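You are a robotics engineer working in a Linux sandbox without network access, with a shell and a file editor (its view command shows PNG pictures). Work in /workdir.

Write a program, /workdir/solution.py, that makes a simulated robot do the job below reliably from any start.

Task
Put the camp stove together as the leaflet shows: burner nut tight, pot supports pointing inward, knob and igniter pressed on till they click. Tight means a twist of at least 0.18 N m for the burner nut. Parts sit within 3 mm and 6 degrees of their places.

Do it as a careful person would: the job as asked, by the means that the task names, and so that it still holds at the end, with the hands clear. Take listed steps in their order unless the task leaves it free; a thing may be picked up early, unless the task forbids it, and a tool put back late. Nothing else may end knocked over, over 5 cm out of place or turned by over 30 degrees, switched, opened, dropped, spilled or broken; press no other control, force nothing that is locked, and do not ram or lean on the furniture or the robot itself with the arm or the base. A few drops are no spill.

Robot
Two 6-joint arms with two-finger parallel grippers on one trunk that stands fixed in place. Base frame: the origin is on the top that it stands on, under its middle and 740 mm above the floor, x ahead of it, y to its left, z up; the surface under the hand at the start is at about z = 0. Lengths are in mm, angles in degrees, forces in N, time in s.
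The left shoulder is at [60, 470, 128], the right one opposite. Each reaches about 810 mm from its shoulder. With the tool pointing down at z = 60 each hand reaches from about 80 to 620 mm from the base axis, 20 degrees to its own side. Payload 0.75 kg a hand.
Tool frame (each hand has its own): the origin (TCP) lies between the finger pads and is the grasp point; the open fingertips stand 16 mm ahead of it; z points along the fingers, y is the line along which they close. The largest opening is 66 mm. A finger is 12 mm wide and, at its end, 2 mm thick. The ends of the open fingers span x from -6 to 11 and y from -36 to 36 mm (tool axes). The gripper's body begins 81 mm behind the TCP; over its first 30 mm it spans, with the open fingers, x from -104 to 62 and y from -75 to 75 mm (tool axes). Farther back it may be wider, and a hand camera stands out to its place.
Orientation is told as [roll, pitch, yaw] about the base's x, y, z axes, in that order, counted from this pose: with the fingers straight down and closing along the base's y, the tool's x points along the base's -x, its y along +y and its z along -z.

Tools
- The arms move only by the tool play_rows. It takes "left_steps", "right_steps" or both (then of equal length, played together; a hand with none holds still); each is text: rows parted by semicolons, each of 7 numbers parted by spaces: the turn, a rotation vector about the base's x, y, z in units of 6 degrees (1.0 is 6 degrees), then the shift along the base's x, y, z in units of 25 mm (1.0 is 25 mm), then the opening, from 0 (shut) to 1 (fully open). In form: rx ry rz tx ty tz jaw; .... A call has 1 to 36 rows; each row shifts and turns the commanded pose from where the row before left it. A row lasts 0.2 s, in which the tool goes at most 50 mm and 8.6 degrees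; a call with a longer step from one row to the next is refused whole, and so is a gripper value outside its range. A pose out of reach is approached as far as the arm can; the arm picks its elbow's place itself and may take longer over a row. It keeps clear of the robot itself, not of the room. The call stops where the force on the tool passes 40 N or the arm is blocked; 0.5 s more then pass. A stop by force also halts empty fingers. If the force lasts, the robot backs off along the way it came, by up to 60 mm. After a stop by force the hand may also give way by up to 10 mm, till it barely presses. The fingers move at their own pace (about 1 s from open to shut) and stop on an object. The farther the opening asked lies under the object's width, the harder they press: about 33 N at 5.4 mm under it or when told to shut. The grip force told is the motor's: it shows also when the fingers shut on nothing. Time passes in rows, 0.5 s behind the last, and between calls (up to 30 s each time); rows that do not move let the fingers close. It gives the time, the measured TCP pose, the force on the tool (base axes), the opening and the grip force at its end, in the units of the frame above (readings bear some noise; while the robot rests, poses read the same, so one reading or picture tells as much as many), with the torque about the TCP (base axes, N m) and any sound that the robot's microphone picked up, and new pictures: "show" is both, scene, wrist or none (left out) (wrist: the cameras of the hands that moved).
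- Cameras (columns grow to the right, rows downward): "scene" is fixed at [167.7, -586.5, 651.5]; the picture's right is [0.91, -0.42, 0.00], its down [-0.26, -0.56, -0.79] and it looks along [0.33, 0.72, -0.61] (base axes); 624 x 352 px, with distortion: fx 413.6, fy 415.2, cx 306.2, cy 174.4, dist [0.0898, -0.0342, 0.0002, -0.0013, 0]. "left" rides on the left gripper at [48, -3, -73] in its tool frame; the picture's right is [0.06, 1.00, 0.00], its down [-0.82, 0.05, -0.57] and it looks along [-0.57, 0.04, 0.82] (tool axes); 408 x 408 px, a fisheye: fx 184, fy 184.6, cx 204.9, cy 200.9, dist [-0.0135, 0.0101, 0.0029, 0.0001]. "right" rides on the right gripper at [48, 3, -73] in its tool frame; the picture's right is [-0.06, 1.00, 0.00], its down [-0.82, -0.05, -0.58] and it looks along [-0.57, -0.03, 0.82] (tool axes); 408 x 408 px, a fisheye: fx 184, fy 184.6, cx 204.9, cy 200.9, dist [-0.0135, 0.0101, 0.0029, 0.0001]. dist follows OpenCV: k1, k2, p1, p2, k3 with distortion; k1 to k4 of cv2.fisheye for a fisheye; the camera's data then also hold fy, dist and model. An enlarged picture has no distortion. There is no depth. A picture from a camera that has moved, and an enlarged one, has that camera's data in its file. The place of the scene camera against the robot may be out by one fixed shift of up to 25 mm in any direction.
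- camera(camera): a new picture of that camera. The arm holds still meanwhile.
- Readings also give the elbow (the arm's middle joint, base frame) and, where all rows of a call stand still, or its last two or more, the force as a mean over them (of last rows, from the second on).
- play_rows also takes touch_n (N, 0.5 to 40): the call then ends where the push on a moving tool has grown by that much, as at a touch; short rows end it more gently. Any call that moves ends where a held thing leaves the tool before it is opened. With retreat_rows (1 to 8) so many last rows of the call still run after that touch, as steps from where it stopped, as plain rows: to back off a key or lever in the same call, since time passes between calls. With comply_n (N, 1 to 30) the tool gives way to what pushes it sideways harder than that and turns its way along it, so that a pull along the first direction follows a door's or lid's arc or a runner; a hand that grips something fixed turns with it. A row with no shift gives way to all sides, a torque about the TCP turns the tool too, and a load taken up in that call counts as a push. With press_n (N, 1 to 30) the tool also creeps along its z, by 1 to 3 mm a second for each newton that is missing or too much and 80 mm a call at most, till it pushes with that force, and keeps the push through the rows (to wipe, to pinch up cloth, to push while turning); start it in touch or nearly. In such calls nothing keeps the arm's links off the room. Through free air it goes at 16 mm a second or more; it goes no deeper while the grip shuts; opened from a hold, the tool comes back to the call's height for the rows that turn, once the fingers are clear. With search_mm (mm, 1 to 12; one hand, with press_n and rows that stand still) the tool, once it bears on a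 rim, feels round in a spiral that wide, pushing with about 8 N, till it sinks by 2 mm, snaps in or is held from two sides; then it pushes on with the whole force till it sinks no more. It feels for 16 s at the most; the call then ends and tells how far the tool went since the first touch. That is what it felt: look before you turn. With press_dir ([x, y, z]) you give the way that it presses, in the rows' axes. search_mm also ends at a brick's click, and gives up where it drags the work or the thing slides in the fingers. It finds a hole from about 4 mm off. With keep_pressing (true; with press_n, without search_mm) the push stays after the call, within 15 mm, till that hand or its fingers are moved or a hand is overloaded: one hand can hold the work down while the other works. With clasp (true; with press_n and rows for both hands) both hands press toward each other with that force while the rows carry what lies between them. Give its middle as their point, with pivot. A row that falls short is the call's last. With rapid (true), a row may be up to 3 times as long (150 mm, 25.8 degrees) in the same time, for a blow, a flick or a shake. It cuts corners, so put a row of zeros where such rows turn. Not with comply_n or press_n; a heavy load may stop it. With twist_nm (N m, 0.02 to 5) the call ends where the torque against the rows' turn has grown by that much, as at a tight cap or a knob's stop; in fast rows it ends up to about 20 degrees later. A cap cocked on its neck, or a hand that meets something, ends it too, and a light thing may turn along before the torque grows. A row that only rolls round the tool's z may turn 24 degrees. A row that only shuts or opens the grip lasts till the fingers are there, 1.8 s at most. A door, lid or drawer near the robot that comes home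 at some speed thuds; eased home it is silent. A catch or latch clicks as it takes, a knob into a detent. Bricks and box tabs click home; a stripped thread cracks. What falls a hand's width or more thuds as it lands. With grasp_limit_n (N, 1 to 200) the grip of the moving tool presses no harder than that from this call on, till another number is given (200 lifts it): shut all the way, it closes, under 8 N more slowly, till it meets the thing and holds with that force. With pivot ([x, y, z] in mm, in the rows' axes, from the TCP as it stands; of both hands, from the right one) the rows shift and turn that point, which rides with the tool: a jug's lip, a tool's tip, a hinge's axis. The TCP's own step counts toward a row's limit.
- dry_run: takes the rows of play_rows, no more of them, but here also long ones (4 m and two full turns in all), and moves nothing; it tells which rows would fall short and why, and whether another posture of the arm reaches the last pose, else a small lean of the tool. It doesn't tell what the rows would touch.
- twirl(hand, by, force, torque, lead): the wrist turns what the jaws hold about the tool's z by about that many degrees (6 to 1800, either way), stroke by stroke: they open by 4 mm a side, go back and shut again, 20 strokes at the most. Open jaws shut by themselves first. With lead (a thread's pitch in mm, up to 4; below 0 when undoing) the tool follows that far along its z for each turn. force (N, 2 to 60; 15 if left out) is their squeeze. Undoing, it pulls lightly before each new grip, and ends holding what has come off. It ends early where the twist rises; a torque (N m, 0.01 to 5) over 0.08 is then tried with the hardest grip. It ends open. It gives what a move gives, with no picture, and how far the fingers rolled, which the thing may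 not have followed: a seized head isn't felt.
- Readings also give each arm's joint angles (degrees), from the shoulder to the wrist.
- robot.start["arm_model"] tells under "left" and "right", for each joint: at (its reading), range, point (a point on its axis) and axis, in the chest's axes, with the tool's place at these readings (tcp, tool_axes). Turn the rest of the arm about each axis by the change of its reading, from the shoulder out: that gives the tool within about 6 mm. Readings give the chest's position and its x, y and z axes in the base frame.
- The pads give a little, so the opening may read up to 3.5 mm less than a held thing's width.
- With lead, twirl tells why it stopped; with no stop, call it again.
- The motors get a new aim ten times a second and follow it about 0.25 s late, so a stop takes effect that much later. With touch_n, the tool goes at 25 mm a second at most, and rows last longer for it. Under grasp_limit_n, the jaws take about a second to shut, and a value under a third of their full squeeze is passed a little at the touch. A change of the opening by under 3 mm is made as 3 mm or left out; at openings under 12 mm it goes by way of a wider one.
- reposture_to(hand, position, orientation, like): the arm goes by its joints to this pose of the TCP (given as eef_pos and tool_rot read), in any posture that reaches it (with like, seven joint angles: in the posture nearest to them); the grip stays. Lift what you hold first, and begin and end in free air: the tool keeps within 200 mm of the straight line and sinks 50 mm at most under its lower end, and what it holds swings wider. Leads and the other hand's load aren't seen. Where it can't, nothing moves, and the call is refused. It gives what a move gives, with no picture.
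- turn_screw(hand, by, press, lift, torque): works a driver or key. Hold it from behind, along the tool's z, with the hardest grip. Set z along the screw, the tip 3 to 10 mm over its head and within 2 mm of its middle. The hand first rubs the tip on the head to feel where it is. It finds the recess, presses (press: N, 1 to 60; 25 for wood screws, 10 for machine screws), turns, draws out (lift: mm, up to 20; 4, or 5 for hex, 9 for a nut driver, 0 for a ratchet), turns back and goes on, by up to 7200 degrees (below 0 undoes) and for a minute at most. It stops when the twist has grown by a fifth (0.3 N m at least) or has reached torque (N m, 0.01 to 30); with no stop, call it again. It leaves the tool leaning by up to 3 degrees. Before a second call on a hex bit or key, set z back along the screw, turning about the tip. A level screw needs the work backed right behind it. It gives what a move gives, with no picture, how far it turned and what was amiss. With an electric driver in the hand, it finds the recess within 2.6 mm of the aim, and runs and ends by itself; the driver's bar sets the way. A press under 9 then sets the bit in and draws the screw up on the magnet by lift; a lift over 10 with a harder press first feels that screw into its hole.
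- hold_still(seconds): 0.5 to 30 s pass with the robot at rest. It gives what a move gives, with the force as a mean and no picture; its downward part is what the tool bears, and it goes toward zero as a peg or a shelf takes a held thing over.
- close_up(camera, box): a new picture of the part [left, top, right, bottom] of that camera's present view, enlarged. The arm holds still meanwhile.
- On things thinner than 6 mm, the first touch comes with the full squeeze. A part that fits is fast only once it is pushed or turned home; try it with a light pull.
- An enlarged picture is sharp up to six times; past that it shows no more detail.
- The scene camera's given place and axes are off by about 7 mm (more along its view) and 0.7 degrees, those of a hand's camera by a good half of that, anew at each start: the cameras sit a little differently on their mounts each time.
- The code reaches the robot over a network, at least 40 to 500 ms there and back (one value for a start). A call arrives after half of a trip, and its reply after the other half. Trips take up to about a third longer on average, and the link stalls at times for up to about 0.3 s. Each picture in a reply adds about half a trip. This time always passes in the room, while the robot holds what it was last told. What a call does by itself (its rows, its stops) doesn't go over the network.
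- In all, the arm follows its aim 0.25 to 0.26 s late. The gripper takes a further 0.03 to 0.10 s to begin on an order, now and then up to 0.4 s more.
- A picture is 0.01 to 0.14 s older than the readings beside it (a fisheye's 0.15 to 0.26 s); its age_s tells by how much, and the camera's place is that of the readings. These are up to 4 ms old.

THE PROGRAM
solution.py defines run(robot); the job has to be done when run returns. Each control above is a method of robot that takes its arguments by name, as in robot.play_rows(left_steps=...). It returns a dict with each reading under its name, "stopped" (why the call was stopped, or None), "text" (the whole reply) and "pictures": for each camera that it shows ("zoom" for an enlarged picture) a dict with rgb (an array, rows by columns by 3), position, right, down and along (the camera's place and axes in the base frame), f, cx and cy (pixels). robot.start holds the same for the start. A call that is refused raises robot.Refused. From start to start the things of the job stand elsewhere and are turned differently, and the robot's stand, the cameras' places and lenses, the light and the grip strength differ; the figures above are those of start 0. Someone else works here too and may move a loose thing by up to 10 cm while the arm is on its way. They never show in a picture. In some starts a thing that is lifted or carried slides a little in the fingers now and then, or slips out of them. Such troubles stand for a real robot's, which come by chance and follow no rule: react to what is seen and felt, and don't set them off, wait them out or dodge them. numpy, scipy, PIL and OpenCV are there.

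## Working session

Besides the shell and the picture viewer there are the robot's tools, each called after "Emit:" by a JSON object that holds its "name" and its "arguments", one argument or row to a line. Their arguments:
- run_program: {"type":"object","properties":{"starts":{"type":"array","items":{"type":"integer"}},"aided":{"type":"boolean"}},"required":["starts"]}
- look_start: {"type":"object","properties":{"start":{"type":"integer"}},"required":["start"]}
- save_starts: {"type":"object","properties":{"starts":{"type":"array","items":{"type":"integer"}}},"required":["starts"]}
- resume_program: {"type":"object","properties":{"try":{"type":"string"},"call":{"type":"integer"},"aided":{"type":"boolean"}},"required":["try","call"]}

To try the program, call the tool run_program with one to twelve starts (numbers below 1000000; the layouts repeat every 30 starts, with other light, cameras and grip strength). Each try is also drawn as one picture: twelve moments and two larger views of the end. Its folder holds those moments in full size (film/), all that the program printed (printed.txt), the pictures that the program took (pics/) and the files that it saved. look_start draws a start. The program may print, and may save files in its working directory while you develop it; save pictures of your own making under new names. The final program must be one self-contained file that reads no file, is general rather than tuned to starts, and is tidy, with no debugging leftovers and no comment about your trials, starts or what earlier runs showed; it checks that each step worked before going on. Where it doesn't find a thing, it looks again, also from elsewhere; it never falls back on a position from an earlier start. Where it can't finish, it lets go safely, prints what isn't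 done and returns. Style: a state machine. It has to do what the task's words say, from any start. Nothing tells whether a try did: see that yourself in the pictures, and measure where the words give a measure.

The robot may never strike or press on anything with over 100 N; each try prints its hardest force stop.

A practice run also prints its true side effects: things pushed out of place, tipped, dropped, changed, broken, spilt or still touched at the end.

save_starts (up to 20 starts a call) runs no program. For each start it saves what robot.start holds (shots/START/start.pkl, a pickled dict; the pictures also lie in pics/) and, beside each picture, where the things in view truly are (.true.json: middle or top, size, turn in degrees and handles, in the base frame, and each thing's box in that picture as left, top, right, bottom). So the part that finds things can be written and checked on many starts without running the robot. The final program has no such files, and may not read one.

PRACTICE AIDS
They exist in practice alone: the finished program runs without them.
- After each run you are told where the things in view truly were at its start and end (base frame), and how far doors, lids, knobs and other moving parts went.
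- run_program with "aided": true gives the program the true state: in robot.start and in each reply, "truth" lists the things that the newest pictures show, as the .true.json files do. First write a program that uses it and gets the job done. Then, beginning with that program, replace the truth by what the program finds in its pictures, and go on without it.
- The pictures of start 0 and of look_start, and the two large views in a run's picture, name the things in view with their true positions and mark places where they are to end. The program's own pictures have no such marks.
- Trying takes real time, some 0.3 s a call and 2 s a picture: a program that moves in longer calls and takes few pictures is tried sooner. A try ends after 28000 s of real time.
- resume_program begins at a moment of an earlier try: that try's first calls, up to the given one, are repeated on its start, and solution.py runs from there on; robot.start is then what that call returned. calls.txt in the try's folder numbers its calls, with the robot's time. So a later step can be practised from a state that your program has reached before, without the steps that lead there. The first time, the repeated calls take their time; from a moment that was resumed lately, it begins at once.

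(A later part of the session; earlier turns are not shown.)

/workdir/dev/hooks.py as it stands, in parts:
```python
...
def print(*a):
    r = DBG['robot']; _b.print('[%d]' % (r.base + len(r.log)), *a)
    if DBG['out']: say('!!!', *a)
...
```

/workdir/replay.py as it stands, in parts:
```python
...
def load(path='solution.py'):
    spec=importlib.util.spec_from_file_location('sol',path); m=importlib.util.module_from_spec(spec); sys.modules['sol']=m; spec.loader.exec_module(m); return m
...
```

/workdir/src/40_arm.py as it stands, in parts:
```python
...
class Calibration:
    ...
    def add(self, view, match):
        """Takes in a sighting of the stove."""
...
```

```bash
cd /workdir && python3 - <<'EOF'
import json,glob,collections
seen=collections.defaultdict(set)
for f in glob.glob('shots/*/pics/*.true.json'):
    n=int(f.split('/')[1])
    for t in json.load(open(f))['things']:
        seen[t['name']].add((n,tuple(t['centre']),tuple(t['size'])))
for k,v in seen.items():
    if len(v)<15 or 'cart' in k: print(k,sorted(v))
print(list(seen))
EOF
ls runs | wc -l; for f in runs/02[2-7]*/say.txt; do echo -n "$f: "; grep -c '!!!' $f; done | tr '\n' ' '; grep -h '!!!' runs/02[3-7]*/say.txt | sed 's/^[^!]*!!!//' | cut -c1-90 | sort | uniq -c | sort -rn
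```

```text
spare gas cartridge [(38, (700.0, -620.0, 51.0), (108.0, 108.0, 102.0)), (39, (650.0, -520.0, 51.0), (108.0, 108.0, 102.0)), (97, (650.0, -620.0, 51.0), (108.0, 108.0, 102.0))]
['camp stove base', 'brass air collar', 'wind guard', 'copper burner head', 'flame disc', 'pot support', 'burner nut', 'red gas knob', 'push igniter', 'slotted wooden block', 'leaflet', 'spare gas cartridge']
68
runs/022_start37/say.txt: 1 runs/023_start38/say.txt: 1 runs/023_start39/say.txt: 3 runs/023_start40/say.txt: 1 runs/023_start41/say.txt: 1 runs/023_start42/say.txt: 2 runs/023_start43/say.txt: 2 runs/024_start30/say.txt: 4 runs/024_start32/say.txt: 1 runs/024_start34/say.txt: 2 runs/024_start36/say.txt: 1 runs/024_start37/say.txt: 1 runs/024_start44/say.txt: 2 runs/024_start61/say.txt: 2 runs/024_start65/say.txt: 1 runs/024_start72/say.txt: 3 runs/024_start73/say.txt: 2 runs/027_start42/say.txt: 1 runs/027_start60/say.txt: 1 runs/027_start65/say.txt: 3 runs/027_start71/say.txt: 1 runs/027_start74/say.txt: 1      20  The stove is put together.
      2  grip: the left arm was held up (out of reach)
      2  check: the pot support does not sit right
      1  lift: the right arm was held up (stopped in row 8 (right hand): the held thing left the t
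      1  lift: the left arm was held up (stopped in row 8 (left hand): the held thing left the too
      1  lift: the left arm was held up (stopped in row 7 (left hand): the held thing left the too
      1  lift: the left arm was held up (stopped in row 1 (left hand): the held thing left the too
      1  grip: the wind guard is not seen where it was
      1  grip: the igniter is not seen where it was
      1  grip: the flame disc is not seen where it was
      1  grip: the burner nut is not seen where it was
      1  grip: the air collar is not seen where it was
      1  drag: the stove base is not seen where it was
      1  align: the stove base is not seen where it was
      1  Traceback (most recent call last):
```

```bash
cd /workdir && (nohup nice python3 psim.py r 100 160 > t/ps_r.txt 2>&1 &) ; echo started
```

```text
started
```

Emit:
{"name": "run_program", "arguments": {
  "starts": [90,91,92,93,94,95,96,97,98,99,100,103],
  "aided": true
}}

```text
start 90: the program ran to its end; ended at 1264 s after 646 calls; force stops 1, the hardest at 41 N; side effects: none; picture: runs/028_start90/film.png
truly, at the start (base frame, mm): camp stove base middle [452.0, 102.0, 43.0], turned -121.0 degrees; brass air collar middle [229.0, 30.0, 9.0], turned 9.0 degrees; wind guard middle [295.0, 286.0, 7.0], turned -124.0 degrees; copper burner head middle [503.0, -64.0, 12.0], turned -4.0 degrees; flame disc middle [203.0, 301.0, 5.0], turned -80.0 degrees; pot support middle [359.0, -166.0, 43.0], turned 93.0 degrees; pot support middle [363.0, -234.0, 43.0], turned -87.0 degrees; pot support middle [424.0, -162.0, 43.0], turned 93.0 degrees; pot support middle [428.0, -230.0, 43.0], turned -87.0 degrees; burner nut middle [534.0, 325.0, 6.0], turned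 3.0 degrees; red gas knob middle [480.0, 349.0, 10.0], turned 175.0 degrees; push igniter middle [302.0, -147.0, 10.0], turned 57.0 degrees; slotted wooden block middle [426.0, -196.0, 10.0], turned -87.0 degrees; leaflet middle [715.0, 51.0, 133.0], turned -90.0 degrees
truly, at the end (base frame, mm): camp stove base middle [252.0, 6.0, 43.0], turned 178.0 degrees; brass air collar middle [251.0, -17.0, 31.0], turned -25.0 degrees; wind guard middle [251.0, -17.0, 46.0], turned -150.0 degrees; copper burner head middle [251.0, -17.0, 54.0], turned 38.0 degrees; flame disc middle [251.0, -17.0, 70.0], turned -110.0 degrees; pot support middle [287.0, 17.0, 61.0], turned 43.0 degrees; pot support middle [215.0, -50.0, 61.0], turned -137.0 degrees; pot support middle [217.0, 19.0, 61.0], turned 133.0 degrees; pot support middle [285.0, -53.0, 61.0], turned -47.0 degrees; burner nut middle [251.0, -17.0, 81.0], turned -66.0 degrees; red gas knob middle [226.0, 88.0, 31.0], turned 112.0 degrees; push igniter middle [284.0, 86.0, 24.0], turned -26.0 degrees; slotted wooden block middle [426.0, -197.0, 10.0], turned -87.0 degrees
[605] press: the gas knob did not click
[646] The stove is put together.
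cpu 179 s, 646 calls

start 91: the program ran to its end; ended at 1086 s after 626 calls; force stops 0; side effects: none; picture: runs/028_start91/film.png
truly, at the start (base frame, mm): camp stove base middle [371.0, -90.0, 43.0], turned 98.0 degrees; brass air collar middle [421.0, 230.0, 9.0], turned -23.0 degrees; wind guard middle [367.0, 101.0, 7.0], turned -114.0 degrees; copper burner head middle [578.0, -150.0, 12.0], turned -117.0 degrees; flame disc middle [468.0, 142.0, 5.0], turned 157.0 degrees; pot support middle [368.0, -285.0, 43.0], turned 86.0 degrees; pot support middle [364.0, -353.0, 43.0], turned -94.0 degrees; pot support middle [433.0, -289.0, 43.0], turned 86.0 degrees; pot support middle [429.0, -357.0, 43.0], turned -94.0 degrees; burner nut middle [487.0, 81.0, 6.0], turned -171.0 degrees; red gas knob middle [568.0, 158.0, 10.0], turned -53.0 degrees; push igniter middle [274.0, -286.0, 10.0], turned -55.0 degrees; slotted wooden block middle [431.0, -323.0, 10.0], turned -94.0 degrees; leaflet middle [717.0, -138.0, 133.0], turned -91.0 degrees
truly, at the end (base frame, mm): camp stove base middle [189.0, -54.0, 43.0], turned 89.0 degrees; brass air collar middle [165.0, -53.0, 31.0], turned -71.0 degrees; wind guard middle [165.0, -53.0, 46.0], turned -146.0 degrees; copper burner head middle [166.0, -53.0, 54.0], turned -78.0 degrees; flame disc middle [166.0, -53.0, 70.0], turned 114.0 degrees; pot support middle [201.0, -19.0, 61.0], turned 44.0 degrees; pot support middle [131.0, -88.0, 61.0], turned -136.0 degrees; pot support middle [131.0, -19.0, 61.0], turned 134.0 degrees; pot support middle [200.0, -89.0, 61.0], turned -46.0 degrees; burner nut middle [166.0, -54.0, 81.0], turned 169.0 degrees; red gas knob middle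 [270.0, -27.0, 31.0], turned -169.0 degrees; push igniter middle [269.0, -85.0, 24.0], turned -58.0 degrees; slotted wooden block middle [425.0, -325.0, 10.0], turned -93.0 degrees
[626] The stove is put together.
cpu 119 s, 626 calls

start 92: the program ran to its end; ended at 1111 s after 589 calls; force stops 0; side effects: none; picture: runs/028_start92/film.png
truly, at the start (base frame, mm): camp stove base middle [187.0, 17.0, 43.0], turned 15.0 degrees; brass air collar middle [365.0, 101.0, 9.0], turned -91.0 degrees; wind guard middle [369.0, -20.0, 7.0], turned 4.0 degrees; copper burner head middle [286.0, 281.0, 12.0], turned -141.0 degrees; flame disc middle [108.0, 177.0, 5.0], turned -1.0 degrees; pot support middle [227.0, -205.0, 43.0], turned 92.0 degrees; pot support middle [230.0, -273.0, 43.0], turned -88.0 degrees; pot support middle [292.0, -203.0, 43.0], turned 92.0 degrees; pot support middle [295.0, -271.0, 43.0], turned -88.0 degrees; burner nut middle [381.0, 161.0, 6.0], turned 7.0 degrees; red gas knob middle [432.0, 102.0, 10.0], turned -153.0 degrees; push igniter middle [525.0, -208.0, 10.0], turned -114.0 degrees; slotted wooden block middle [294.0, -237.0, 10.0], turned -88.0 degrees; leaflet middle [596.0, 72.0, 133.0], turned -85.0 degrees
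truly, at the end (base frame, mm): camp stove base middle [186.0, 14.0, 43.0], turned 16.0 degrees; brass air collar middle [179.0, 36.0, 31.0], turned -114.0 degrees; wind guard middle [179.0, 36.0, 46.0], turned 28.0 degrees; copper burner head middle [179.0, 37.0, 54.0], turned 177.0 degrees; flame disc middle [179.0, 36.0, 70.0], turned -3.0 degrees; pot support middle [203.0, 79.0, 61.0], turned 60.0 degrees; pot support middle [156.0, -7.0, 61.0], turned -119.0 degrees; pot support middle [137.0, 60.0, 61.0], turned 151.0 degrees; pot support middle [222.0, 12.0, 61.0], turned -29.0 degrees; burner nut middle [179.0, 36.0, 81.0], turned -27.0 degrees; red gas knob middle [235.0, -56.0, 31.0], turned -158.0 degrees; push igniter middle [179.0, -72.0, 24.0], turned 173.0 degrees; slotted wooden block middle [292.0, -238.0, 10.0], turned -88.0 degrees
[589] The stove is put together.
cpu 111 s, 589 calls

start 93: the program ran to its end; ended at 1280 s after 639 calls; force stops 0; side effects: none; picture: runs/028_start93/film.png
truly, at the start (base frame, mm): camp stove base middle [209.0, 90.0, 43.0], turned 94.0 degrees; brass air collar middle [280.0, 333.0, 9.0], turned -36.0 degrees; wind guard middle [405.0, 417.0, 7.0], turned 68.0 degrees; copper burner head middle [403.0, 141.0, 12.0], turned -111.0 degrees; flame disc middle [251.0, 433.0, 5.0], turned 56.0 degrees; pot support middle [232.0, -125.0, 43.0], turned 93.0 degrees; pot support middle [235.0, -193.0, 43.0], turned -87.0 degrees; pot support middle [297.0, -122.0, 43.0], turned 93.0 degrees; pot support middle [300.0, -190.0, 43.0], turned -87.0 degrees; burner nut middle [288.0, 222.0, 6.0], turned 60.0 degrees; red gas knob middle [374.0, 229.0, 10.0], turned -91.0 degrees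; push igniter middle [61.0, -229.0, 10.0], turned 74.0 degrees; slotted wooden block middle [298.0, -156.0, 10.0], turned -87.0 degrees; leaflet middle [571.0, 70.0, 133.0], turned -93.0 degrees
truly, at the end (base frame, mm): camp stove base middle [192.0, 21.0, 43.0], turned 121.0 degrees; brass air collar middle [173.0, 9.0, 31.0], turned -91.0 degrees; wind guard middle [173.0, 9.0, 46.0], turned -2.0 degrees; copper burner head middle [173.0, 8.0, 54.0], turned -153.0 degrees; flame disc middle [173.0, 8.0, 70.0], turned -7.0 degrees; pot support middle [185.0, 56.0, 61.0], turned 77.0 degrees; pot support middle [161.0, -39.0, 61.0], turned -104.0 degrees; pot support middle [125.0, 20.0, 61.0], turned 166.0 degrees; pot support middle [221.0, -3.0, 61.0], turned -14.0 degrees; burner nut middle [173.0, 9.0, 81.0], turned 10.0 degrees; red gas knob middle [247.0, 87.0, 31.0], turned 171.0 degrees; push igniter middle [277.0, 37.0, 24.0], turned -17.0 degrees; slotted wooden block middle [297.0, -159.0, 10.0], turned -87.0 degrees; spare gas cartridge middle [600.0, -420.0, 51.0], turned -69.0 degrees
[639] The stove is put together.
cpu 107 s, 639 calls

start 94: the program ran to its end; ended at 1524 s after 814 calls; force stops 4, the hardest at 41 N; side effects: none; picture: runs/028_start94/film.png
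truly, at the start (base frame, mm): camp stove base middle [209.0, 118.0, 43.0], turned 28.0 degrees; brass air collar middle [329.0, 310.0, 9.0], turned 175.0 degrees; wind guard middle [450.0, 282.0, 7.0], turned -58.0 degrees; copper burner head middle [383.0, 76.0, 12.0], turned -50.0 degrees; flame disc middle [303.0, 385.0, 5.0], turned 165.0 degrees; pot support middle [359.0, -141.0, 43.0], turned 76.0 degrees; pot support middle [343.0, -207.0, 43.0], turned -104.0 degrees; pot support middle [423.0, -156.0, 43.0], turned 76.0 degrees; pot support middle [407.0, -222.0, 43.0], turned -104.0 degrees; burner nut middle [616.0, 339.0, 6.0], turned 18.0 degrees; red gas knob middle [445.0, 358.0, 10.0], turned -44.0 degrees; push igniter middle [324.0, -56.0, 10.0], turned -8.0 degrees; slotted wooden block middle [415.0, -189.0, 10.0], turned -104.0 degrees; leaflet middle [706.0, 52.0, 133.0], turned -97.0 degrees
truly, at the end (base frame, mm): camp stove base middle [184.0, 40.0, 43.0], turned 47.0 degrees; brass air collar middle [167.0, 56.0, 31.0], turned 147.0 degrees; wind guard middle [167.0, 56.0, 46.0], turned -113.0 degrees; copper burner head middle [167.0, 56.0, 54.0], turned -83.0 degrees; flame disc middle [167.0, 56.0, 70.0], turned 99.0 degrees; pot support middle [164.0, 105.0, 61.0], turned 92.0 degrees; pot support middle [169.0, 6.0, 61.0], turned -88.0 degrees; pot support middle [216.0, 58.0, 61.0], turned 2.0 degrees; pot support middle [118.0, 54.0, 61.0], turned -178.0 degrees; burner nut middle [167.0, 56.0, 81.0], turned 32.0 degrees; red gas knob middle [445.0, 358.0, 10.0], turned -44.0 degrees; push igniter middle [223.0, -38.0, 24.0], turned -84.0 degrees; slotted wooden block middle [412.0, -192.0, 10.0], turned -103.0 degrees
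[95] grip: the air collar is not seen where it was
[540] press: the igniter did not click
[560] press: the igniter did not click
[579] press: the igniter did not click
[601] press: the igniter did not click
[619] press: the igniter did not click
[640] press: the igniter did not click
[660] press: the igniter did not click
[683] press: the igniter did not click
[703] press: the igniter did not click
[724] press: the igniter did not click
[744] press: the igniter did not click
[763] press: the igniter did not click
[787] press: the igniter did not click
[808] press: the igniter did not click
[814] Not done: igniter, gas knob.
cpu 144 s, 814 calls

start 95: the program ran to its end; ended at 1110 s after 620 calls; force stops 0; side effects: none; picture: runs/028_start95/film.png
truly, at the start (base frame, mm): camp stove base middle [407.0, -100.0, 43.0], turned -90.0 degrees; brass air collar middle [364.0, -234.0, 9.0], turned 141.0 degrees; wind guard middle [418.0, 197.0, 7.0], turned -142.0 degrees; copper burner head middle [389.0, 105.0, 12.0], turned 18.0 degrees; flame disc middle [251.0, 12.0, 5.0], turned 44.0 degrees; pot support middle [400.0, -319.0, 43.0], turned 93.0 degrees; pot support middle [404.0, -387.0, 43.0], turned -87.0 degrees; pot support middle [465.0, -316.0, 43.0], turned 93.0 degrees; pot support middle [469.0, -384.0, 43.0], turned -87.0 degrees; burner nut middle [441.0, 28.0, 6.0], turned -142.0 degrees; red gas knob middle [552.0, -2.0, 10.0], turned 76.0 degrees; push igniter middle [434.0, -230.0, 10.0], turned 102.0 degrees; slotted wooden block middle [467.0, -350.0, 10.0], turned -87.0 degrees; leaflet middle [699.0, -135.0, 133.0], turned -88.0 degrees
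truly, at the end (base frame, mm): camp stove base middle [225.0, -109.0, 43.0], turned -95.0 degrees; brass air collar middle [248.0, -111.0, 31.0], turned 134.0 degrees; wind guard middle [248.0, -111.0, 46.0], turned -180.0 degrees; copper burner head middle [248.0, -111.0, 54.0], turned -7.0 degrees; flame disc middle [248.0, -111.0, 70.0], turned 36.0 degrees; pot support middle [285.0, -79.0, 61.0], turned 40.0 degrees; pot support middle [211.0, -143.0, 61.0], turned -140.0 degrees; pot support middle [216.0, -73.0, 61.0], turned 130.0 degrees; pot support middle [280.0, -149.0, 61.0], turned -50.0 degrees; burner nut middle [248.0, -111.0, 81.0], turned 173.0 degrees; red gas knob middle [142.0, -131.0, 31.0], turned 70.0 degrees; push igniter middle [147.0, -73.0, 24.0], turned 87.0 degrees; slotted wooden block middle [467.0, -350.0, 10.0], turned -87.0 degrees
[560] align: the stove base is not seen where it was
[620] The stove is put together.
cpu 140 s, 620 calls

start 96: the program ran to its end; ended at 1223 s after 641 calls; force stops 0; side effects: none; picture: runs/028_start96/film.png
truly, at the start (base frame, mm): camp stove base middle [320.0, -22.0, 43.0], turned -89.0 degrees; brass air collar middle [83.0, 107.0, 9.0], turned 147.0 degrees; wind guard middle [325.0, 135.0, 7.0], turned 6.0 degrees; copper burner head middle [182.0, 195.0, 12.0], turned 1.0 degrees; flame disc middle [134.0, 10.0, 5.0], turned -2.0 degrees; pot support middle [266.0, -215.0, 43.0], turned 96.0 degrees; pot support middle [273.0, -282.0, 43.0], turned -84.0 degrees; pot support middle [330.0, -207.0, 43.0], turned 96.0 degrees; pot support middle [338.0, -275.0, 43.0], turned -84.0 degrees; burner nut middle [340.0, 273.0, 6.0], turned 68.0 degrees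; red gas knob middle [410.0, 239.0, 10.0], turned -68.0 degrees; push igniter middle [359.0, -132.0, 10.0], turned -167.0 degrees; slotted wooden block middle [334.0, -241.0, 10.0], turned -84.0 degrees; leaflet middle [583.0, 125.0, 133.0], turned -85.0 degrees
truly, at the end (base frame, mm): camp stove base middle [251.0, -34.0, 43.0], turned -89.0 degrees; brass air collar middle [274.0, -34.0, 31.0], turned 119.0 degrees; wind guard middle [274.0, -34.0, 46.0], turned -7.0 degrees; copper burner head middle [274.0, -33.0, 54.0], turned -3.0 degrees; flame disc middle [274.0, -33.0, 70.0], turned -23.0 degrees; pot support middle [308.0, 2.0, 61.0], turned 46.0 degrees; pot support middle [240.0, -69.0, 61.0], turned -134.0 degrees; pot support middle [239.0, 0.0, 61.0], turned 136.0 degrees; pot support middle [310.0, -68.0, 61.0], turned -44.0 degrees; burner nut middle [274.0, -34.0, 81.0], turned -5.0 degrees; red gas knob middle [171.0, -64.0, 31.0], turned -40.0 degrees; push igniter middle [170.0, -6.0, 24.0], turned -111.0 degrees; slotted wooden block middle [334.0, -242.0, 10.0], turned -84.0 degrees; spare gas cartridge middle [650.0, -520.0, 51.0], turned -69.0 degrees
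[641] The stove is put together.
cpu 164 s, 641 calls

start 97: the program ran to its end; ended at 993 s after 582 calls; force stops 0; side effects: none; picture: runs/028_start97/film.png
truly, at the start (base frame, mm): camp stove base middle [306.0, -94.0, 43.0], turned -94.0 degrees; brass air collar middle [309.0, 49.0, 9.0], turned 26.0 degrees; wind guard middle [333.0, 138.0, 7.0], turned 26.0 degrees; copper burner head middle [135.0, -133.0, 12.0], turned 137.0 degrees; flame disc middle [230.0, 88.0, 5.0], turned 89.0 degrees; pot support middle [242.0, -294.0, 43.0], turned 69.0 degrees; pot support middle [218.0, -358.0, 43.0], turned -111.0 degrees; pot support middle [303.0, -317.0, 43.0], turned 69.0 degrees; pot support middle [279.0, -381.0, 43.0], turned -111.0 degrees; burner nut middle [469.0, -146.0, 6.0], turned -164.0 degrees; red gas knob middle [383.0, 57.0, 10.0], turned 9.0 degrees; push igniter middle [478.0, -58.0, 10.0], turned -37.0 degrees; slotted wooden block middle [291.0, -349.0, 10.0], turned -111.0 degrees; spare gas cartridge middle [650.0, -620.0, 51.0], turned -69.0 degrees
truly, at the end (base frame, mm): camp stove base middle [306.0, -95.0, 43.0], turned -94.0 degrees; brass air collar middle [329.0, -96.0, 31.0], turned 20.0 degrees; wind guard middle [329.0, -96.0, 46.0], turned 21.0 degrees; copper burner head middle [329.0, -97.0, 54.0], turned 126.0 degrees; flame disc middle [329.0, -97.0, 70.0], turned 75.0 degrees; pot support middle [367.0, -65.0, 61.0], turned 41.0 degrees; pot support middle [292.0, -129.0, 61.0], turned -139.0 degrees; pot support middle [297.0, -59.0, 61.0], turned 130.0 degrees; pot support middle [361.0, -134.0, 61.0], turned -49.0 degrees; burner nut middle [329.0, -97.0, 81.0], turned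 -177.0 degrees; red gas knob middle [223.0, -116.0, 31.0], turned -16.0 degrees; push igniter middle [228.0, -59.0, 24.0], turned 96.0 degrees; slotted wooden block middle [289.0, -351.0, 10.0], turned -111.0 degrees
[582] The stove is put together.
cpu 132 s, 582 calls

start 98: the program ran to its end; ended at 1057 s after 601 calls; force stops 0; side effects: none; picture: runs/028_start98/film.png
truly, at the start (base frame, mm): camp stove base middle [379.0, -108.0, 43.0], turned -177.0 degrees; brass air collar middle [435.0, 83.0, 9.0], turned -53.0 degrees; wind guard middle [271.0, 268.0, 7.0], turned -15.0 degrees; copper burner head middle [213.0, -200.0, 12.0], turned -122.0 degrees; flame disc middle [106.0, 117.0, 5.0], turned -140.0 degrees; pot support middle [195.0, -354.0, 43.0], turned 116.0 degrees; pot support middle [225.0, -415.0, 43.0], turned -64.0 degrees; pot support middle [254.0, -325.0, 43.0], turned 116.0 degrees; pot support middle [284.0, -386.0, 43.0], turned -64.0 degrees; burner nut middle [469.0, 208.0, 6.0], turned -103.0 degrees; red gas knob middle [528.0, 113.0, 10.0], turned -73.0 degrees; push igniter middle [178.0, -72.0, 10.0], turned -100.0 degrees; slotted wooden block middle [269.0, -355.0, 10.0], turned -64.0 degrees; leaflet middle [656.0, -177.0, 133.0], turned -94.0 degrees
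truly, at the end (base frame, mm): camp stove base middle [287.0, -8.0, 43.0], turned 158.0 degrees; brass air collar middle [278.0, -29.0, 31.0], turned -76.0 degrees; wind guard middle [278.0, -29.0, 46.0], turned -36.0 degrees; copper burner head middle [278.0, -29.0, 54.0], turned -114.0 degrees; flame disc middle [278.0, -29.0, 70.0], turned -134.0 degrees; pot support middle [259.0, 16.0, 61.0], turned 113.0 degrees; pot support middle [323.0, -10.0, 61.0], turned 23.0 degrees; pot support middle [298.0, -74.0, 61.0], turned -67.0 degrees; pot support middle [233.0, -49.0, 61.0], turned -157.0 degrees; burner nut middle [278.0, -29.0, 81.0], turned -139.0 degrees; red gas knob middle [291.0, 78.0, 31.0], turned -128.0 degrees; push igniter middle [345.0, 56.0, 24.0], turned 30.0 degrees; slotted wooden block middle [264.0, -357.0, 10.0], turned -64.0 degrees
[601] The stove is put together.
cpu 135 s, 601 calls

start 99: the program ran to its end; ended at 331 s after 213 calls; force stops 0; side effects: none; picture: runs/028_start99/film.png
truly, at the start (base frame, mm): camp stove base middle [291.0, -13.0, 43.0], turned -84.0 degrees; brass air collar middle [459.0, 19.0, 9.0], turned 74.0 degrees; wind guard middle [178.0, 244.0, 7.0], turned 178.0 degrees; copper burner head middle [84.0, 149.0, 12.0], turned -90.0 degrees; flame disc middle [437.0, 254.0, 5.0], turned 47.0 degrees; pot support middle [246.0, -210.0, 43.0], turned 103.0 degrees; pot support middle [261.0, -276.0, 43.0], turned -77.0 degrees; pot support middle [309.0, -196.0, 43.0], turned 103.0 degrees; pot support middle [324.0, -262.0, 43.0], turned -77.0 degrees; burner nut middle [457.0, -83.0, 6.0], turned 164.0 degrees; red gas knob middle [301.0, 289.0, 10.0], turned 94.0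 degrees; push igniter middle [463.0, -144.0, 10.0], turned 122.0 degrees; slotted wooden block middle [316.0, -229.0, 10.0], turned -77.0 degrees; leaflet middle [629.0, -19.0, 133.0], turned -92.0 degrees
truly, at the end (base frame, mm): camp stove base middle [291.0, -13.0, 43.0], turned -84.0 degrees; brass air collar middle [431.0, 46.0, 11.0], turned 36.0 degrees; wind guard middle [178.0, 244.0, 7.0], turned 178.0 degrees; copper burner head middle [84.0, 149.0, 12.0], turned -90.0 degrees; flame disc middle [437.0, 254.0, 5.0], turned 47.0 degrees; pot support middle [246.0, -210.0, 43.0], turned 103.0 degrees; pot support middle [261.0, -276.0, 43.0], turned -77.0 degrees; pot support middle [309.0, -196.0, 43.0], turned 103.0 degrees; pot support middle [324.0, -262.0, 43.0], turned -77.0 degrees; burner nut middle [457.0, -83.0, 6.0], turned 164.0 degrees; red gas knob middle [301.0, 289.0, 10.0], turned 94.0 degrees; push igniter middle [463.0, -144.0, 10.0], turned 122.0 degrees; slotted wooden block middle [316.0, -229.0, 10.0], turned -77.0 degrees; spare gas cartridge middle [650.0, -520.0, 51.0], turned -69.0 degrees
[88] lift: the left arm was held up (stopped in row 6 (left hand): the held thing left the tool; the commanded pose is now the measured one)
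[108] grip: the air collar is not seen where it was
[128] grip: the air collar is not seen where it was
[148] grip: the air collar is not seen where it was
[168] grip: the air collar is not seen where it was
[188] grip: the air collar is not seen where it was
[209] grip: the air collar is not seen where it was
[213] Not done: air collar, wind guard, burner head, flame disc, burner nut, pot support, pot support, pot support, pot support, igniter, gas knob.
cpu 58 s, 213 calls

start 100: the program ran to its end; ended at 970 s after 598 calls; force stops 0; side effects: none; picture: runs/028_start100/film.png
truly, at the start (base frame, mm): camp stove base middle [278.0, -56.0, 43.0], turned -93.0 degrees; brass air collar middle [210.0, 123.0, 9.0], turned 30.0 degrees; wind guard middle [267.0, 248.0, 7.0], turned -18.0 degrees; copper burner head middle [393.0, 109.0, 12.0], turned -79.0 degrees; flame disc middle [173.0, 313.0, 5.0], turned 63.0 degrees; pot support middle [145.0, -297.0, 43.0], turned 109.0 degrees; pot support middle [167.0, -361.0, 43.0], turned -71.0 degrees; pot support middle [207.0, -276.0, 43.0], turned 109.0 degrees; pot support middle [229.0, -340.0, 43.0], turned -71.0 degrees; burner nut middle [447.0, 150.0, 6.0], turned -29.0 degrees; red gas knob middle [140.0, 98.0, 10.0], turned 38.0 degrees; push igniter middle [367.0, -282.0, 10.0], turned -135.0 degrees; slotted wooden block middle [218.0, -308.0, 10.0], turned -71.0 degrees; leaflet middle [609.0, -115.0, 133.0], turned -86.0 degrees
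truly, at the end (base frame, mm): camp stove base middle [278.0, -57.0, 43.0], turned -94.0 degrees; brass air collar middle [301.0, -58.0, 31.0], turned 37.0 degrees; wind guard middle [301.0, -58.0, 46.0], turned -32.0 degrees; copper burner head middle [301.0, -58.0, 54.0], turned -93.0 degrees; flame disc middle [301.0, -59.0, 70.0], turned 157.0 degrees; pot support middle [269.0, -21.0, 61.0], turned 131.0 degrees; pot support middle [338.0, -25.0, 61.0], turned 41.0 degrees; pot support middle [333.0, -95.0, 61.0], turned -49.0 degrees; pot support middle [264.0, -91.0, 61.0], turned -139.0 degrees; burner nut middle [301.0, -58.0, 81.0], turned -67.0 degrees; red gas knob middle [195.0, -79.0, 31.0], turned 74.0 degrees; push igniter middle [199.0, -21.0, 24.0], turned 136.0 degrees; slotted wooden block middle [217.0, -310.0, 10.0], turned -70.0 degrees; spare gas cartridge middle [650.0, -570.0, 51.0], turned -69.0 degrees
[598] The stove is put together.
cpu 99 s, 598 calls

start 103: the program ran to its end; ended at 1126 s after 604 calls; force stops 0; side effects: none; picture: runs/028_start103/film.png
truly, at the start (base frame, mm): camp stove base middle [451.0, 7.0, 43.0], turned -162.0 degrees; brass air collar middle [296.0, -91.0, 9.0], turned -132.0 degrees; wind guard middle [284.0, 110.0, 7.0], turned -17.0 degrees; copper burner head middle [186.0, 136.0, 12.0], turned -172.0 degrees; flame disc middle [484.0, 225.0, 5.0], turned 49.0 degrees; pot support middle [286.0, -265.0, 43.0], turned 94.0 degrees; pot support middle [291.0, -333.0, 43.0], turned -86.0 degrees; pot support middle [351.0, -261.0, 43.0], turned 94.0 degrees; pot support middle [356.0, -328.0, 43.0], turned -86.0 degrees; burner nut middle [567.0, 175.0, 6.0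], turned 92.0 degrees; red gas knob middle [268.0, 266.0, 10.0], turned -131.0 degrees; push igniter middle [500.0, -210.0, 10.0], turned -65.0 degrees; slotted wooden block middle [353.0, -294.0, 10.0], turned -86.0 degrees; leaflet middle [711.0, 9.0, 133.0], turned -91.0 degrees
truly, at the end (base frame, mm): camp stove base middle [258.0, -51.0, 43.0], turned 144.0 degrees; brass air collar middle [244.0, -70.0, 31.0], turned 176.0 degrees; wind guard middle [244.0, -69.0, 46.0], turned -34.0 degrees; copper burner head middle [244.0, -69.0, 54.0], turned 173.0 degrees; flame disc middle [244.0, -70.0, 70.0], turned -5.0 degrees; pot support middle [236.0, -21.0, 61.0], turned 99.0 degrees; pot support middle [252.0, -118.0, 61.0], turned -81.0 degrees; pot support middle [292.0, -62.0, 61.0], turned 9.0 degrees; pot support middle [196.0, -77.0, 61.0], turned -171.0 degrees; burner nut middle [244.0, -70.0, 81.0], turned 16.0 degrees; red gas knob middle [282.0, 31.0, 31.0], turned 153.0 degrees; push igniter middle [329.0, -3.0, 24.0], turned 42.0 degrees; slotted wooden block middle [350.0, -296.0, 10.0], turned -85.0 degrees
[604] The stove is put together.
cpu 129 s, 604 calls
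```

```bash
cd /workdir; cut -c1-190 runs/028_start94/say.txt | awk -F'[][ ]' '$2>=505 && $2<=562' | grep -v "see stove"
```

```text
[506 886s]    settle [-0.2 -0.5 -1.1]
[507 887s]    jaw 0 F [7.1 6.4 0.6] tw 0.012 w 18.4
[507 887s] LIFT
[508 887s]       truth push igniter [374.0, 2.0, 34.0] 29.0 90
[509 890s]       truth push igniter [374.0, 2.0, 131.0] 29.0 90
[510 892s]     see igniter 0.86 92 at [361.6  15.6 131.9] off [-0.  -0.2 -0.   0.8  0.2  0.6]
[510 892s] APPROACH
[511 892s]       truth push igniter [223.0, -39.0, 143.0] -83.0 1
[513 899s]     see igniter 0.87 93 at [218.9 -39.9 126.1] off [ 0.   0.2  0.  -0.1  0.  -0.1]
[514 899s]       truth push igniter [222.0, -38.0, 46.0] -84.0 0
[514 902s] ALIGN
[516 902s]     see igniter 0.86 92 at [217.8 -40.   29.4] off [ 0.  -0.1 -0.   0.   0.   0. ]
[516 902s] TAP
[517 902s]       truth push igniter [223.0, -38.0, 40.0] -84.0 0
[518 906s]    settle [-0.7  0.2 -0.1]
[519 906s]       truth push igniter [223.0, -39.0, 33.0] -84.0 0
[519 907s]    touch [-0.2 -0.2  0.3  0.8  0.1  9.4] F [0.5 1.4 2.6] tw 0.034 w 18.4
[519 907s] LOWER
[520 907s]       truth push igniter [223.0, -39.0, 25.0] -84.0 0
[520 909s]    touch [-0.1 -0.1 -0.1  0.2  0.6  1.4] F [ 1.7 -0.2  3.6] tw 0.021 w 18.4
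[521 911s]    press 3 [ 0.2 -0.2  0.3  0.3  0.6  1.2] F [ 0.  -1.1  9.8] tw -0.092 w 18.4
[522 911s]     see igniter 0.87 92 at [218.9 -40.2   8.3] off [ 0.1 -0.2 -0.   0.1  0.1  0.1]
[525 916s] PLAN PRESS igniter seat left t0 [219. -43.  41.] q[ 61.   2.  76. -13.] c0.0 -> -
[525 916s] GRIP
[529 926s]     see igniter 0.80 117 at [218.9 -39.9   9.5] off [-0.3  0.1  0.   0.3 -0.4  0.5]
[532 930s]     see igniter 0.80 116 at [218.5 -40.1   9.2] off [-0.2  0.2 -0.   0.2 -0.2 -0.2]
[533 933s]    settle [-0.1 -0.6  0.2]
[534 934s]    jaw 0 F [-2.7  9.2  0.5] tw -0.041 w 18.4
[534 934s] PRESS
[535 936s]    press 8 [ -30.  -102.8   22.6] F [-1.3  3.1 14.4] tw 0.029 w 18.4
[536 939s]    press 14 [ -29.9 -102.8   21.9] F [-1.3  1.5 20.2] tw 0.021 w 18.4
[537 941s]    press 19 [ -29.9 -102.8   21.9] F [ 0.5 -5.6 31.2] tw 0.074 w 18.4
[538 943s]    press 24 [ -30.  -102.9   21.9] F [ 1.  -6.1 35.5] tw 0.111 w 18.4
[539 945s]    press 28 [ -30.  -102.8   21.9] F [-2.   5.3 32.9] tw 0.068 w 18.4
[540 947s]    <play_rows> stopped in row 5 (left hand): the force on the tool passed its limit at 40 N (the readings are from after the stop); the commanded pose is now the measured one stop
[540 947s]    press 31 [ -29.8 -103.2   21.9] F [ 3.5 -8.5  4.8] tw 0.001 w 18.4
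[540 947s] !!! press: the igniter did not click
[540 947s] RECOVER
[542 949s]    <play_rows> None heard: snap
[544 956s] PLAN PRESS igniter seat right t0 [216. -37.  41.] q[ 88.  -1.  63. -57.] c0.0 -> -
[544 956s] GRIP
[548 967s]     see igniter 0.83 119 at [218.4 -40.5   7.5] off [ 0.1 -0.   0.  -0.3 -0.4 -1.2]
[551 971s]     see igniter 0.90 130 at [218.3 -40.7   7.8] off [-0.5  0.3 -0.  -0.5 -0.6 -0.1]
[553 975s]    settle [ 0.7 -0.5 -0.5]
[554 976s]    jaw 0 F [2.5 6.6 0.1] tw -0.010 w 18.4
[554 976s] PRESS
[555 979s]    press 8 [ -31.  -105.3   23.8] F [ 0.2 -0.2 12.5] tw 0.010 w 18.4
[556 981s]    press 14 [ -31.  -105.3   23.6] F [ 0.8 -1.1 17.9] tw 0.060 w 18.4
[557 983s]    press 19 [ -31.  -105.3   23.6] F [ 0.  -0.8 22.7] tw 0.010 w 18.4
[558 985s]    press 24 [ -30.9 -105.2   23.5] F [ 1.6  3.9 30.4] tw 0.010 w 18.4
[559 988s]    press 28 [ -30.7 -105.2   23. ] F [ 2.3  5.2 32.1] tw 0.049 w 18.4
[560 990s]    press 31 [ -30.8 -105.2   22.5] F [ 1.2  4.2 33.8] tw 0.019 w 18.4
[560 990s] !!! press: the igniter did not click
[560 990s] RECOVER
```

```bash
cd /workdir && cut -c1-190 runs/028_start90/say.txt | awk -F'[][ ]' '$2>=588 && $2<=630' | grep -v "see stove"; echo; cut -c1-170 runs/028_start99/say.txt | awk -F'[][ ]' '$2>=78 && $2<=110'; tail -62 t/ps_r.txt | cut -c1-60 | awk '{printf "%s | ", $0} END{print ""}' | sed 's/np.float64//g' | cut -c1-3500
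```

```text
[588 1150s]     see gas knob 0.85 64 at [473.5 355.8 120.8] off [ 0.1 -0.1 -0.   0.5  0.  -0.3]
[588 1150s] APPROACH
[589 1150s]       truth red gas knob [229.0, 90.0, 130.0] 114.0 0
[591 1154s]     see gas knob 0.86 65 at [223.7  91.7 120.6] off [-0.   0.  -0.  -0.1  0.   0.2]
[592 1154s]       truth red gas knob [227.0, 88.0, 56.0] 114.0 0
[592 1158s] ALIGN
[594 1158s]     see gas knob 0.90 68 at [221.1  89.2  45.5] off [-0.   0.1 -0.  -0.  -0.   0. ]
[594 1158s] TAP
[595 1158s]       truth red gas knob [227.0, 89.0, 50.0] 114.0 0
[595 1160s]    settle [-0.1 -0.3  2.1]
[596 1160s]       truth red gas knob [226.0, 89.0, 41.0] 114.0 1
[596 1162s]    touch [ 0.  -0.5 -0.1  0.1 -0.6  9.8] F [ 0.9 -0.8  2.6] tw -0.020 w 28.8
[597 1162s]       truth red gas knob [227.0, 88.0, 38.0] 114.0 1
[597 1164s]    touch [ 0.2 -0.6  0.2  0.7 -0.1  6.4] F [-0.8  0.6  1.2] tw 0.000 w 28.8
[597 1164s] LOWER
[598 1164s]       truth red gas knob [227.0, 88.0, 32.0] 114.0 1
[598 1166s]    touch [ 0.3 -0.8  0.1  1.  -0.2  0.8] F [0.  0.9 8.7] tw -0.010 w 28.8
[599 1168s]    press 3 [ 0.3 -0.8  0.1  1.  -0.4  0.7] F [ 1.6 -2.6 12. ] tw -0.042 w 28.8
[600 1168s]     see gas knob 0.83 63 at [220.1  88.8  22.2] off [ 0.   0.1 -0.   0.   0.  -0. ]
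[600 1168s] PRESS
[601 1171s]    press 8 [  28.4 -103.1   25. ] F [ 0.4 -3.6 17.2] tw -0.052 w 28.8
[602 1173s]    press 14 [  28.8 -103.2   23.7] F [ 2. -3. 21.] tw -0.083 w 28.8
[603 1176s]    press 19 [  29.2 -104.1   21.1] F [ 2.  -3.2 23.9] tw -0.018 w 28.8
[604 1178s]    press 24 [  29.2 -103.9   20.8] F [ 0.4 -1.5 38.3] tw -0.116 w 28.8
[605 1180s]    <play_rows> stopped in row 6 (left hand): the force on the tool passed its limit at 41 N (the readings are from after the stop); the commanded pose is now the measured one sto
[605 1180s]    press 28 [  28.8 -104.1   21.4] F [-0.1 -1.5  3.1] tw -0.041 w 28.8
[605 1180s] !!! press: the gas knob did not click
[605 1180s] RECOVER
[609 1189s] PLAN PRESS gas knob seat left t0 [220.  85.  42.] q[101.  -1.  57.  10.] c0.0 -> -
[609 1189s] GRIP
[612 1191s]     see gas knob 0.89 109 at [219.9  89.4  23.3] off [-0.2 -0.5  0.   0.3 -0.3  0.8]
[615 1195s]     see gas knob 0.72 87 at [219.7  89.   22.7] off [-0.2 -0.5  0.   0.3 -0.1 -0.2]
[616 1199s]    settle [0.4 0.5 0.4]
[617 1200s]    jaw 0 F [ 0.9 -3.3  5.9] tw -0.029 w 28.8
[617 1200s] PRESS
[618 1203s]    press 8 [  28.5 -104.3   25.7] F [ 0.9 -2.5 15.7] tw 0.033 w 28.8
[619 1205s]    <play_rows> None heard: snap
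[619 1205s]    press 14 [  29.1 -104.6   24.4] F [ 2.8 -3.8 20.7] tw -0.019 w 28.8
[622 1210s] CHECK
[625 1212s]     see gas knob 0.89 108 at [220.5  89.   21.6] off [-0.1 -0.4  0.  -0.1 -0.1 -1.4]
[625 1212s] CHECK
[628 1216s]     see burner nut 0.63 58 at [245.9 -14.9  76.3] off [ 2.   0.9  0.  -0.1 -0.3 -0.3]
[628 1216s] CHECK

[79 130s]   missing [] leaflet [534. -16.   0.]
[79 130s] PLAN LIFT air collar seat left t10 [456.  19.  22.] q[49. -1. 70. -6.] c0.0 -> left t10 [309. -11.  44.] q[73. -1. 61. -6.] c0.1
[79 130s] GRIP
[81 137s]     see air collar 0.89 89 at [453.3  18.   -1.6] off [-0.2  0.4  0.  -1.1 -2.2 -1.6]
[83 140s]     see air collar 0.86 86 at [453.2  18.2  -0.8] off [-0.1  0.3  0.  -0.1  0.2 -0.8]
[85 144s]    settle [-0.6  0.7 -1. ]
[86 146s]    jaw 0 F [ 0.7 -0.8  5.1] tw -0.019 w 22.4
[86 146s] LIFT
[87 146s]       truth brass air collar [458.0, 18.0, 29.0] 74.0 0
[88 148s]       truth brass air collar [431.0, 46.0, 11.0] 36.0 90
[88 150s]    <play_rows> stopped in row 6 (left hand): the held thing left the tool; the commanded pose is now the measured one stopped in row 6 (left hand): the held thi
[88 150s] !!! lift: the left arm was held up (stopped in row 6 (left hand): the held thing left the tool; the commanded pose is now the measured one)
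[88 150s] RECOVER
[92 156s] SURVEY
[94 158s]     seek BRASS 0.93 [424.7  45.5] 0
[95 158s]     see air collar 0.39 39 at [424.2  47.4   3.2] off [ 0.1 -0.7 -0.  -0.5  1.9  3.2]
[95 158s]     see burner nut 0.32 30 at [424.6  46.4  -1.5] off [-0.  -0.3  0.  -0.1  0.9 -1.5]
[97 162s]     seek BRASS 0.99 [421.   45.5] 0
[98 162s]     see air collar 0.36 36 at [429.1  47.1  -2.1] off [-0.5  0.4 -0.   8.1  1.6 -2.1]
[98 162s]     see burner nut 0.38 37 at [427.6  46.9  -4.2] off [-0.   0.1 -0.   6.7  1.4 -4.2]
[100 165s]     seek BRASS 0.3 [187.7 252.1] 0
[102 167s]     seek BRASS 0.93 [423.2  46.5] 0
[103 167s]     see air collar 0.46 46 at [423.1  49.3   0.4] off [-0.2  0.3  0.  -0.1  2.8  0.4]
[103 167s]     see burner nut 0.46 44 at [426.2  47.3   2. ] off [ 0.1 -0.3  0.   3.   0.8  2. ]
[105 171s]     seek BRASS 0.93 [424.2  49.1] 0
[106 171s]     see air collar 0.58 58 at [424.8  48.5   2. ] off [-0.3  0.3  0.   0.5 -0.6  2. ]
[106 171s]     see burner nut 0.56 54 at [425.4  44.    3.2] off [-0.2  0.5 -0.   1.2 -5.1  3.2]
[106 171s]   missing [] leaflet [534. -16.   0.]
[106 171s] PLAN LIFT air collar seat left t0 [427.  46.  21.] q[51. -3. 79.  5.] c0.0 -> left t0 [307. -13.  43.] q[59. -3. 78. 45.] c0.2
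[106 171s] GRIP
[108 177s]     see air collar 0.32 31 at [423.6  49.   -0.4] off [-0.   0.1  0.  -1.2  0.4 -0.4]
[108 177s] !!! grip: the air collar is not seen where it was
[108 177s] RECOVER
seed 104 [431.6  53.8] (1, (3.6), 26) | seed 105 [371.5 137.6] (2, (2.8), 40) | seed 106 [196.6  38.1] (1, (4.7), 36) | seed 107 [374.6  -6.2] (2, (1.7), 47) | seed 108 [365.5   9.2] (2, (3.3), 49) | seed 109 [343.1  95.6] (2, (2.6), 55) | seed 110 [313.7   6.9] (2, (2.4), 57) | seed 111 [239.3 -45.3] (1, (2.6), 56) | seed 112 [206.9  81.2] (2, (1.2), 49) | seed 113 [392.8  -3.3] (2, (1.3), 50) | seed 114 [212.7   2. ] (1, (1.1), 37) | seed 115 [390.7  29. ] (2, (4.3), 55) | seed 116 [457.  -20.4] (2, (3.6), 37) | seed 117 [347.3 101.3] (3, (2.3), 44) | seed 118 [427.7  42.9] (2, (2.5), 33) | TROUBLE no move burner nut | seed 119 [466.9  65. ] (99, (1.1), 11) |    DRAG [-26.2 -99.8] to [190.   5.] by stove base l t0 q4 0 | TROUBLE no move igniter | seed 120 [216.2 104.8] (99, (2.4), 112) | seed 121 [189.   78.2] (2, (1.4), 47) | seed 122 [ 210.5 -116.8] (1, (1.4), 36) | seed 123 [398.5 117.2] (2, (2.4), 49) | seed 124 [284.7 -47.3] (1, (1.2), 30) | seed 125 [435.5  -1.8] (3, (2.7), 167) | seed 126 [181.9 123.7] (2, (3.8), 35) | seed 127 [198.7 -81.3] (0, (3.8), 20) | seed 128 [377.8  -7.8] (2, (1.1), 33) | seed 129 [239.7  54.3] (1, (1.4), 26) | seed 130 [415.2  83.7] (2, (2.3), 49) | seed 131 [373.9  28.3] (2, (1.5), 38) | seed 132 [222.8  85.3] (2, (1.8), 51) | seed 133 [472.5   3.4] (1, (3.3), 26) | seed 134 [470.5   1.2] (3, (3.4), 63) | seed 135 [344.5 -61.4] (0, (1.5), 16) |    DRAG [-112.8  -46.1] to [310. -40.] by stove base l t20 q | TROUBLE no move igniter | seed 136 [422.8   6.1] (99, (2.7), 64) | seed 137 [327.4  92.7] (1, (4.7), 31) | seed 138 [468.6 -69.3] (5, (2.3),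 91) | seed 139 [208.4  -6.8] (1, (2.1), 28) | seed 140 [380.3  34. ] (2, (1.1), 42) | seed 141 [400.9 139.3] (2, (2.9), 46) | seed 142 [317.1  15. ] (1, (5.3), 39) | seed 143 [304.  133.5] (2, (1.2), 36) | seed 144 [ 417.8 -123.3] (1, (2.6), 16) | seed 145 [381.8 -98.8] (2, (1.9), 38) | seed 146 [202.  122.7] (2, (4.0), 33) | seed 147 [194.6 117.2] (2, (1.5), 37) | seed 148 [371.2  14. ] (1, (2.6), 26) | seed 149 [204.6 -66.9] (0, (1.5), 15) | seed 150 [273.9  26.3] (1, (3.0), 55) | seed 151 [327.5 -39.2] (1, (2.0), 36) | seed 152 [376.7 111.2] (2, (1.3), 39) | seed 153 [182.5 132.3] (3, (1.5), 69) | seed 154 [355.2  44.7] (1, (3.3), 17) |    DRAG [ -23.4 -102.6] to [250. -10.] by stove base l t0 q4 | TROUBLE no move igniter | seed 155 [273.4  92.6] (99, (2.4), 122) | seed 156 [205.7 127.4] (2, (2.6), 31) | seed 157 [258.9 101.4] (2, (1.4), 42) | seed 158 [211.6  40.3] (0, (3.6), 17) | 
```

```bash
cd /workdir && ls runs/028_start99/pics | grep png | tail -62 | head -14; cat mont.py; cd runs/028_start99/pics && python3 /workdir/mont.py /workdir/t/m.png 4 0.6 $(ls *zoom*.png | tail -34 | head -8)
```

```text
120_zoom.png
122_left.png
124_left.png
125_zoom.png
128_left.png
129_zoom.png
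131_zoom.png
137_left.png
138_zoom.png
140_left.png
141_zoom.png
143_left.png
144_zoom.png
147_left.png
import sys
from PIL import Image, ImageDraw
def mont(files,out,cols=2,scale=1.0,label=True):
    ims=[Image.open(f).convert('RGB') for f in files]
    ims=[i.resize((int(i.width*scale),int(i.height*scale)),Image.LANCZOS) for i in ims]
    w=max(i.width for i in ims);h=max(i.height for i in ims)
    rows=(len(ims)+cols-1)//cols
    M=Image.new('RGB',(w*cols,h*rows))
    for k,i in enumerate(ims):
        if label: ImageDraw.Draw(i).text((2,2),files[k].split('/')[-1],fill=(255,255,0))
        M.paste(i,((k%cols)*w,(k//cols)*h))
    M.save(out)
if __name__=='__main__':
    mont(sys.argv[4:],sys.argv[1],int(sys.argv[2]),float(sys.argv[3]))
```

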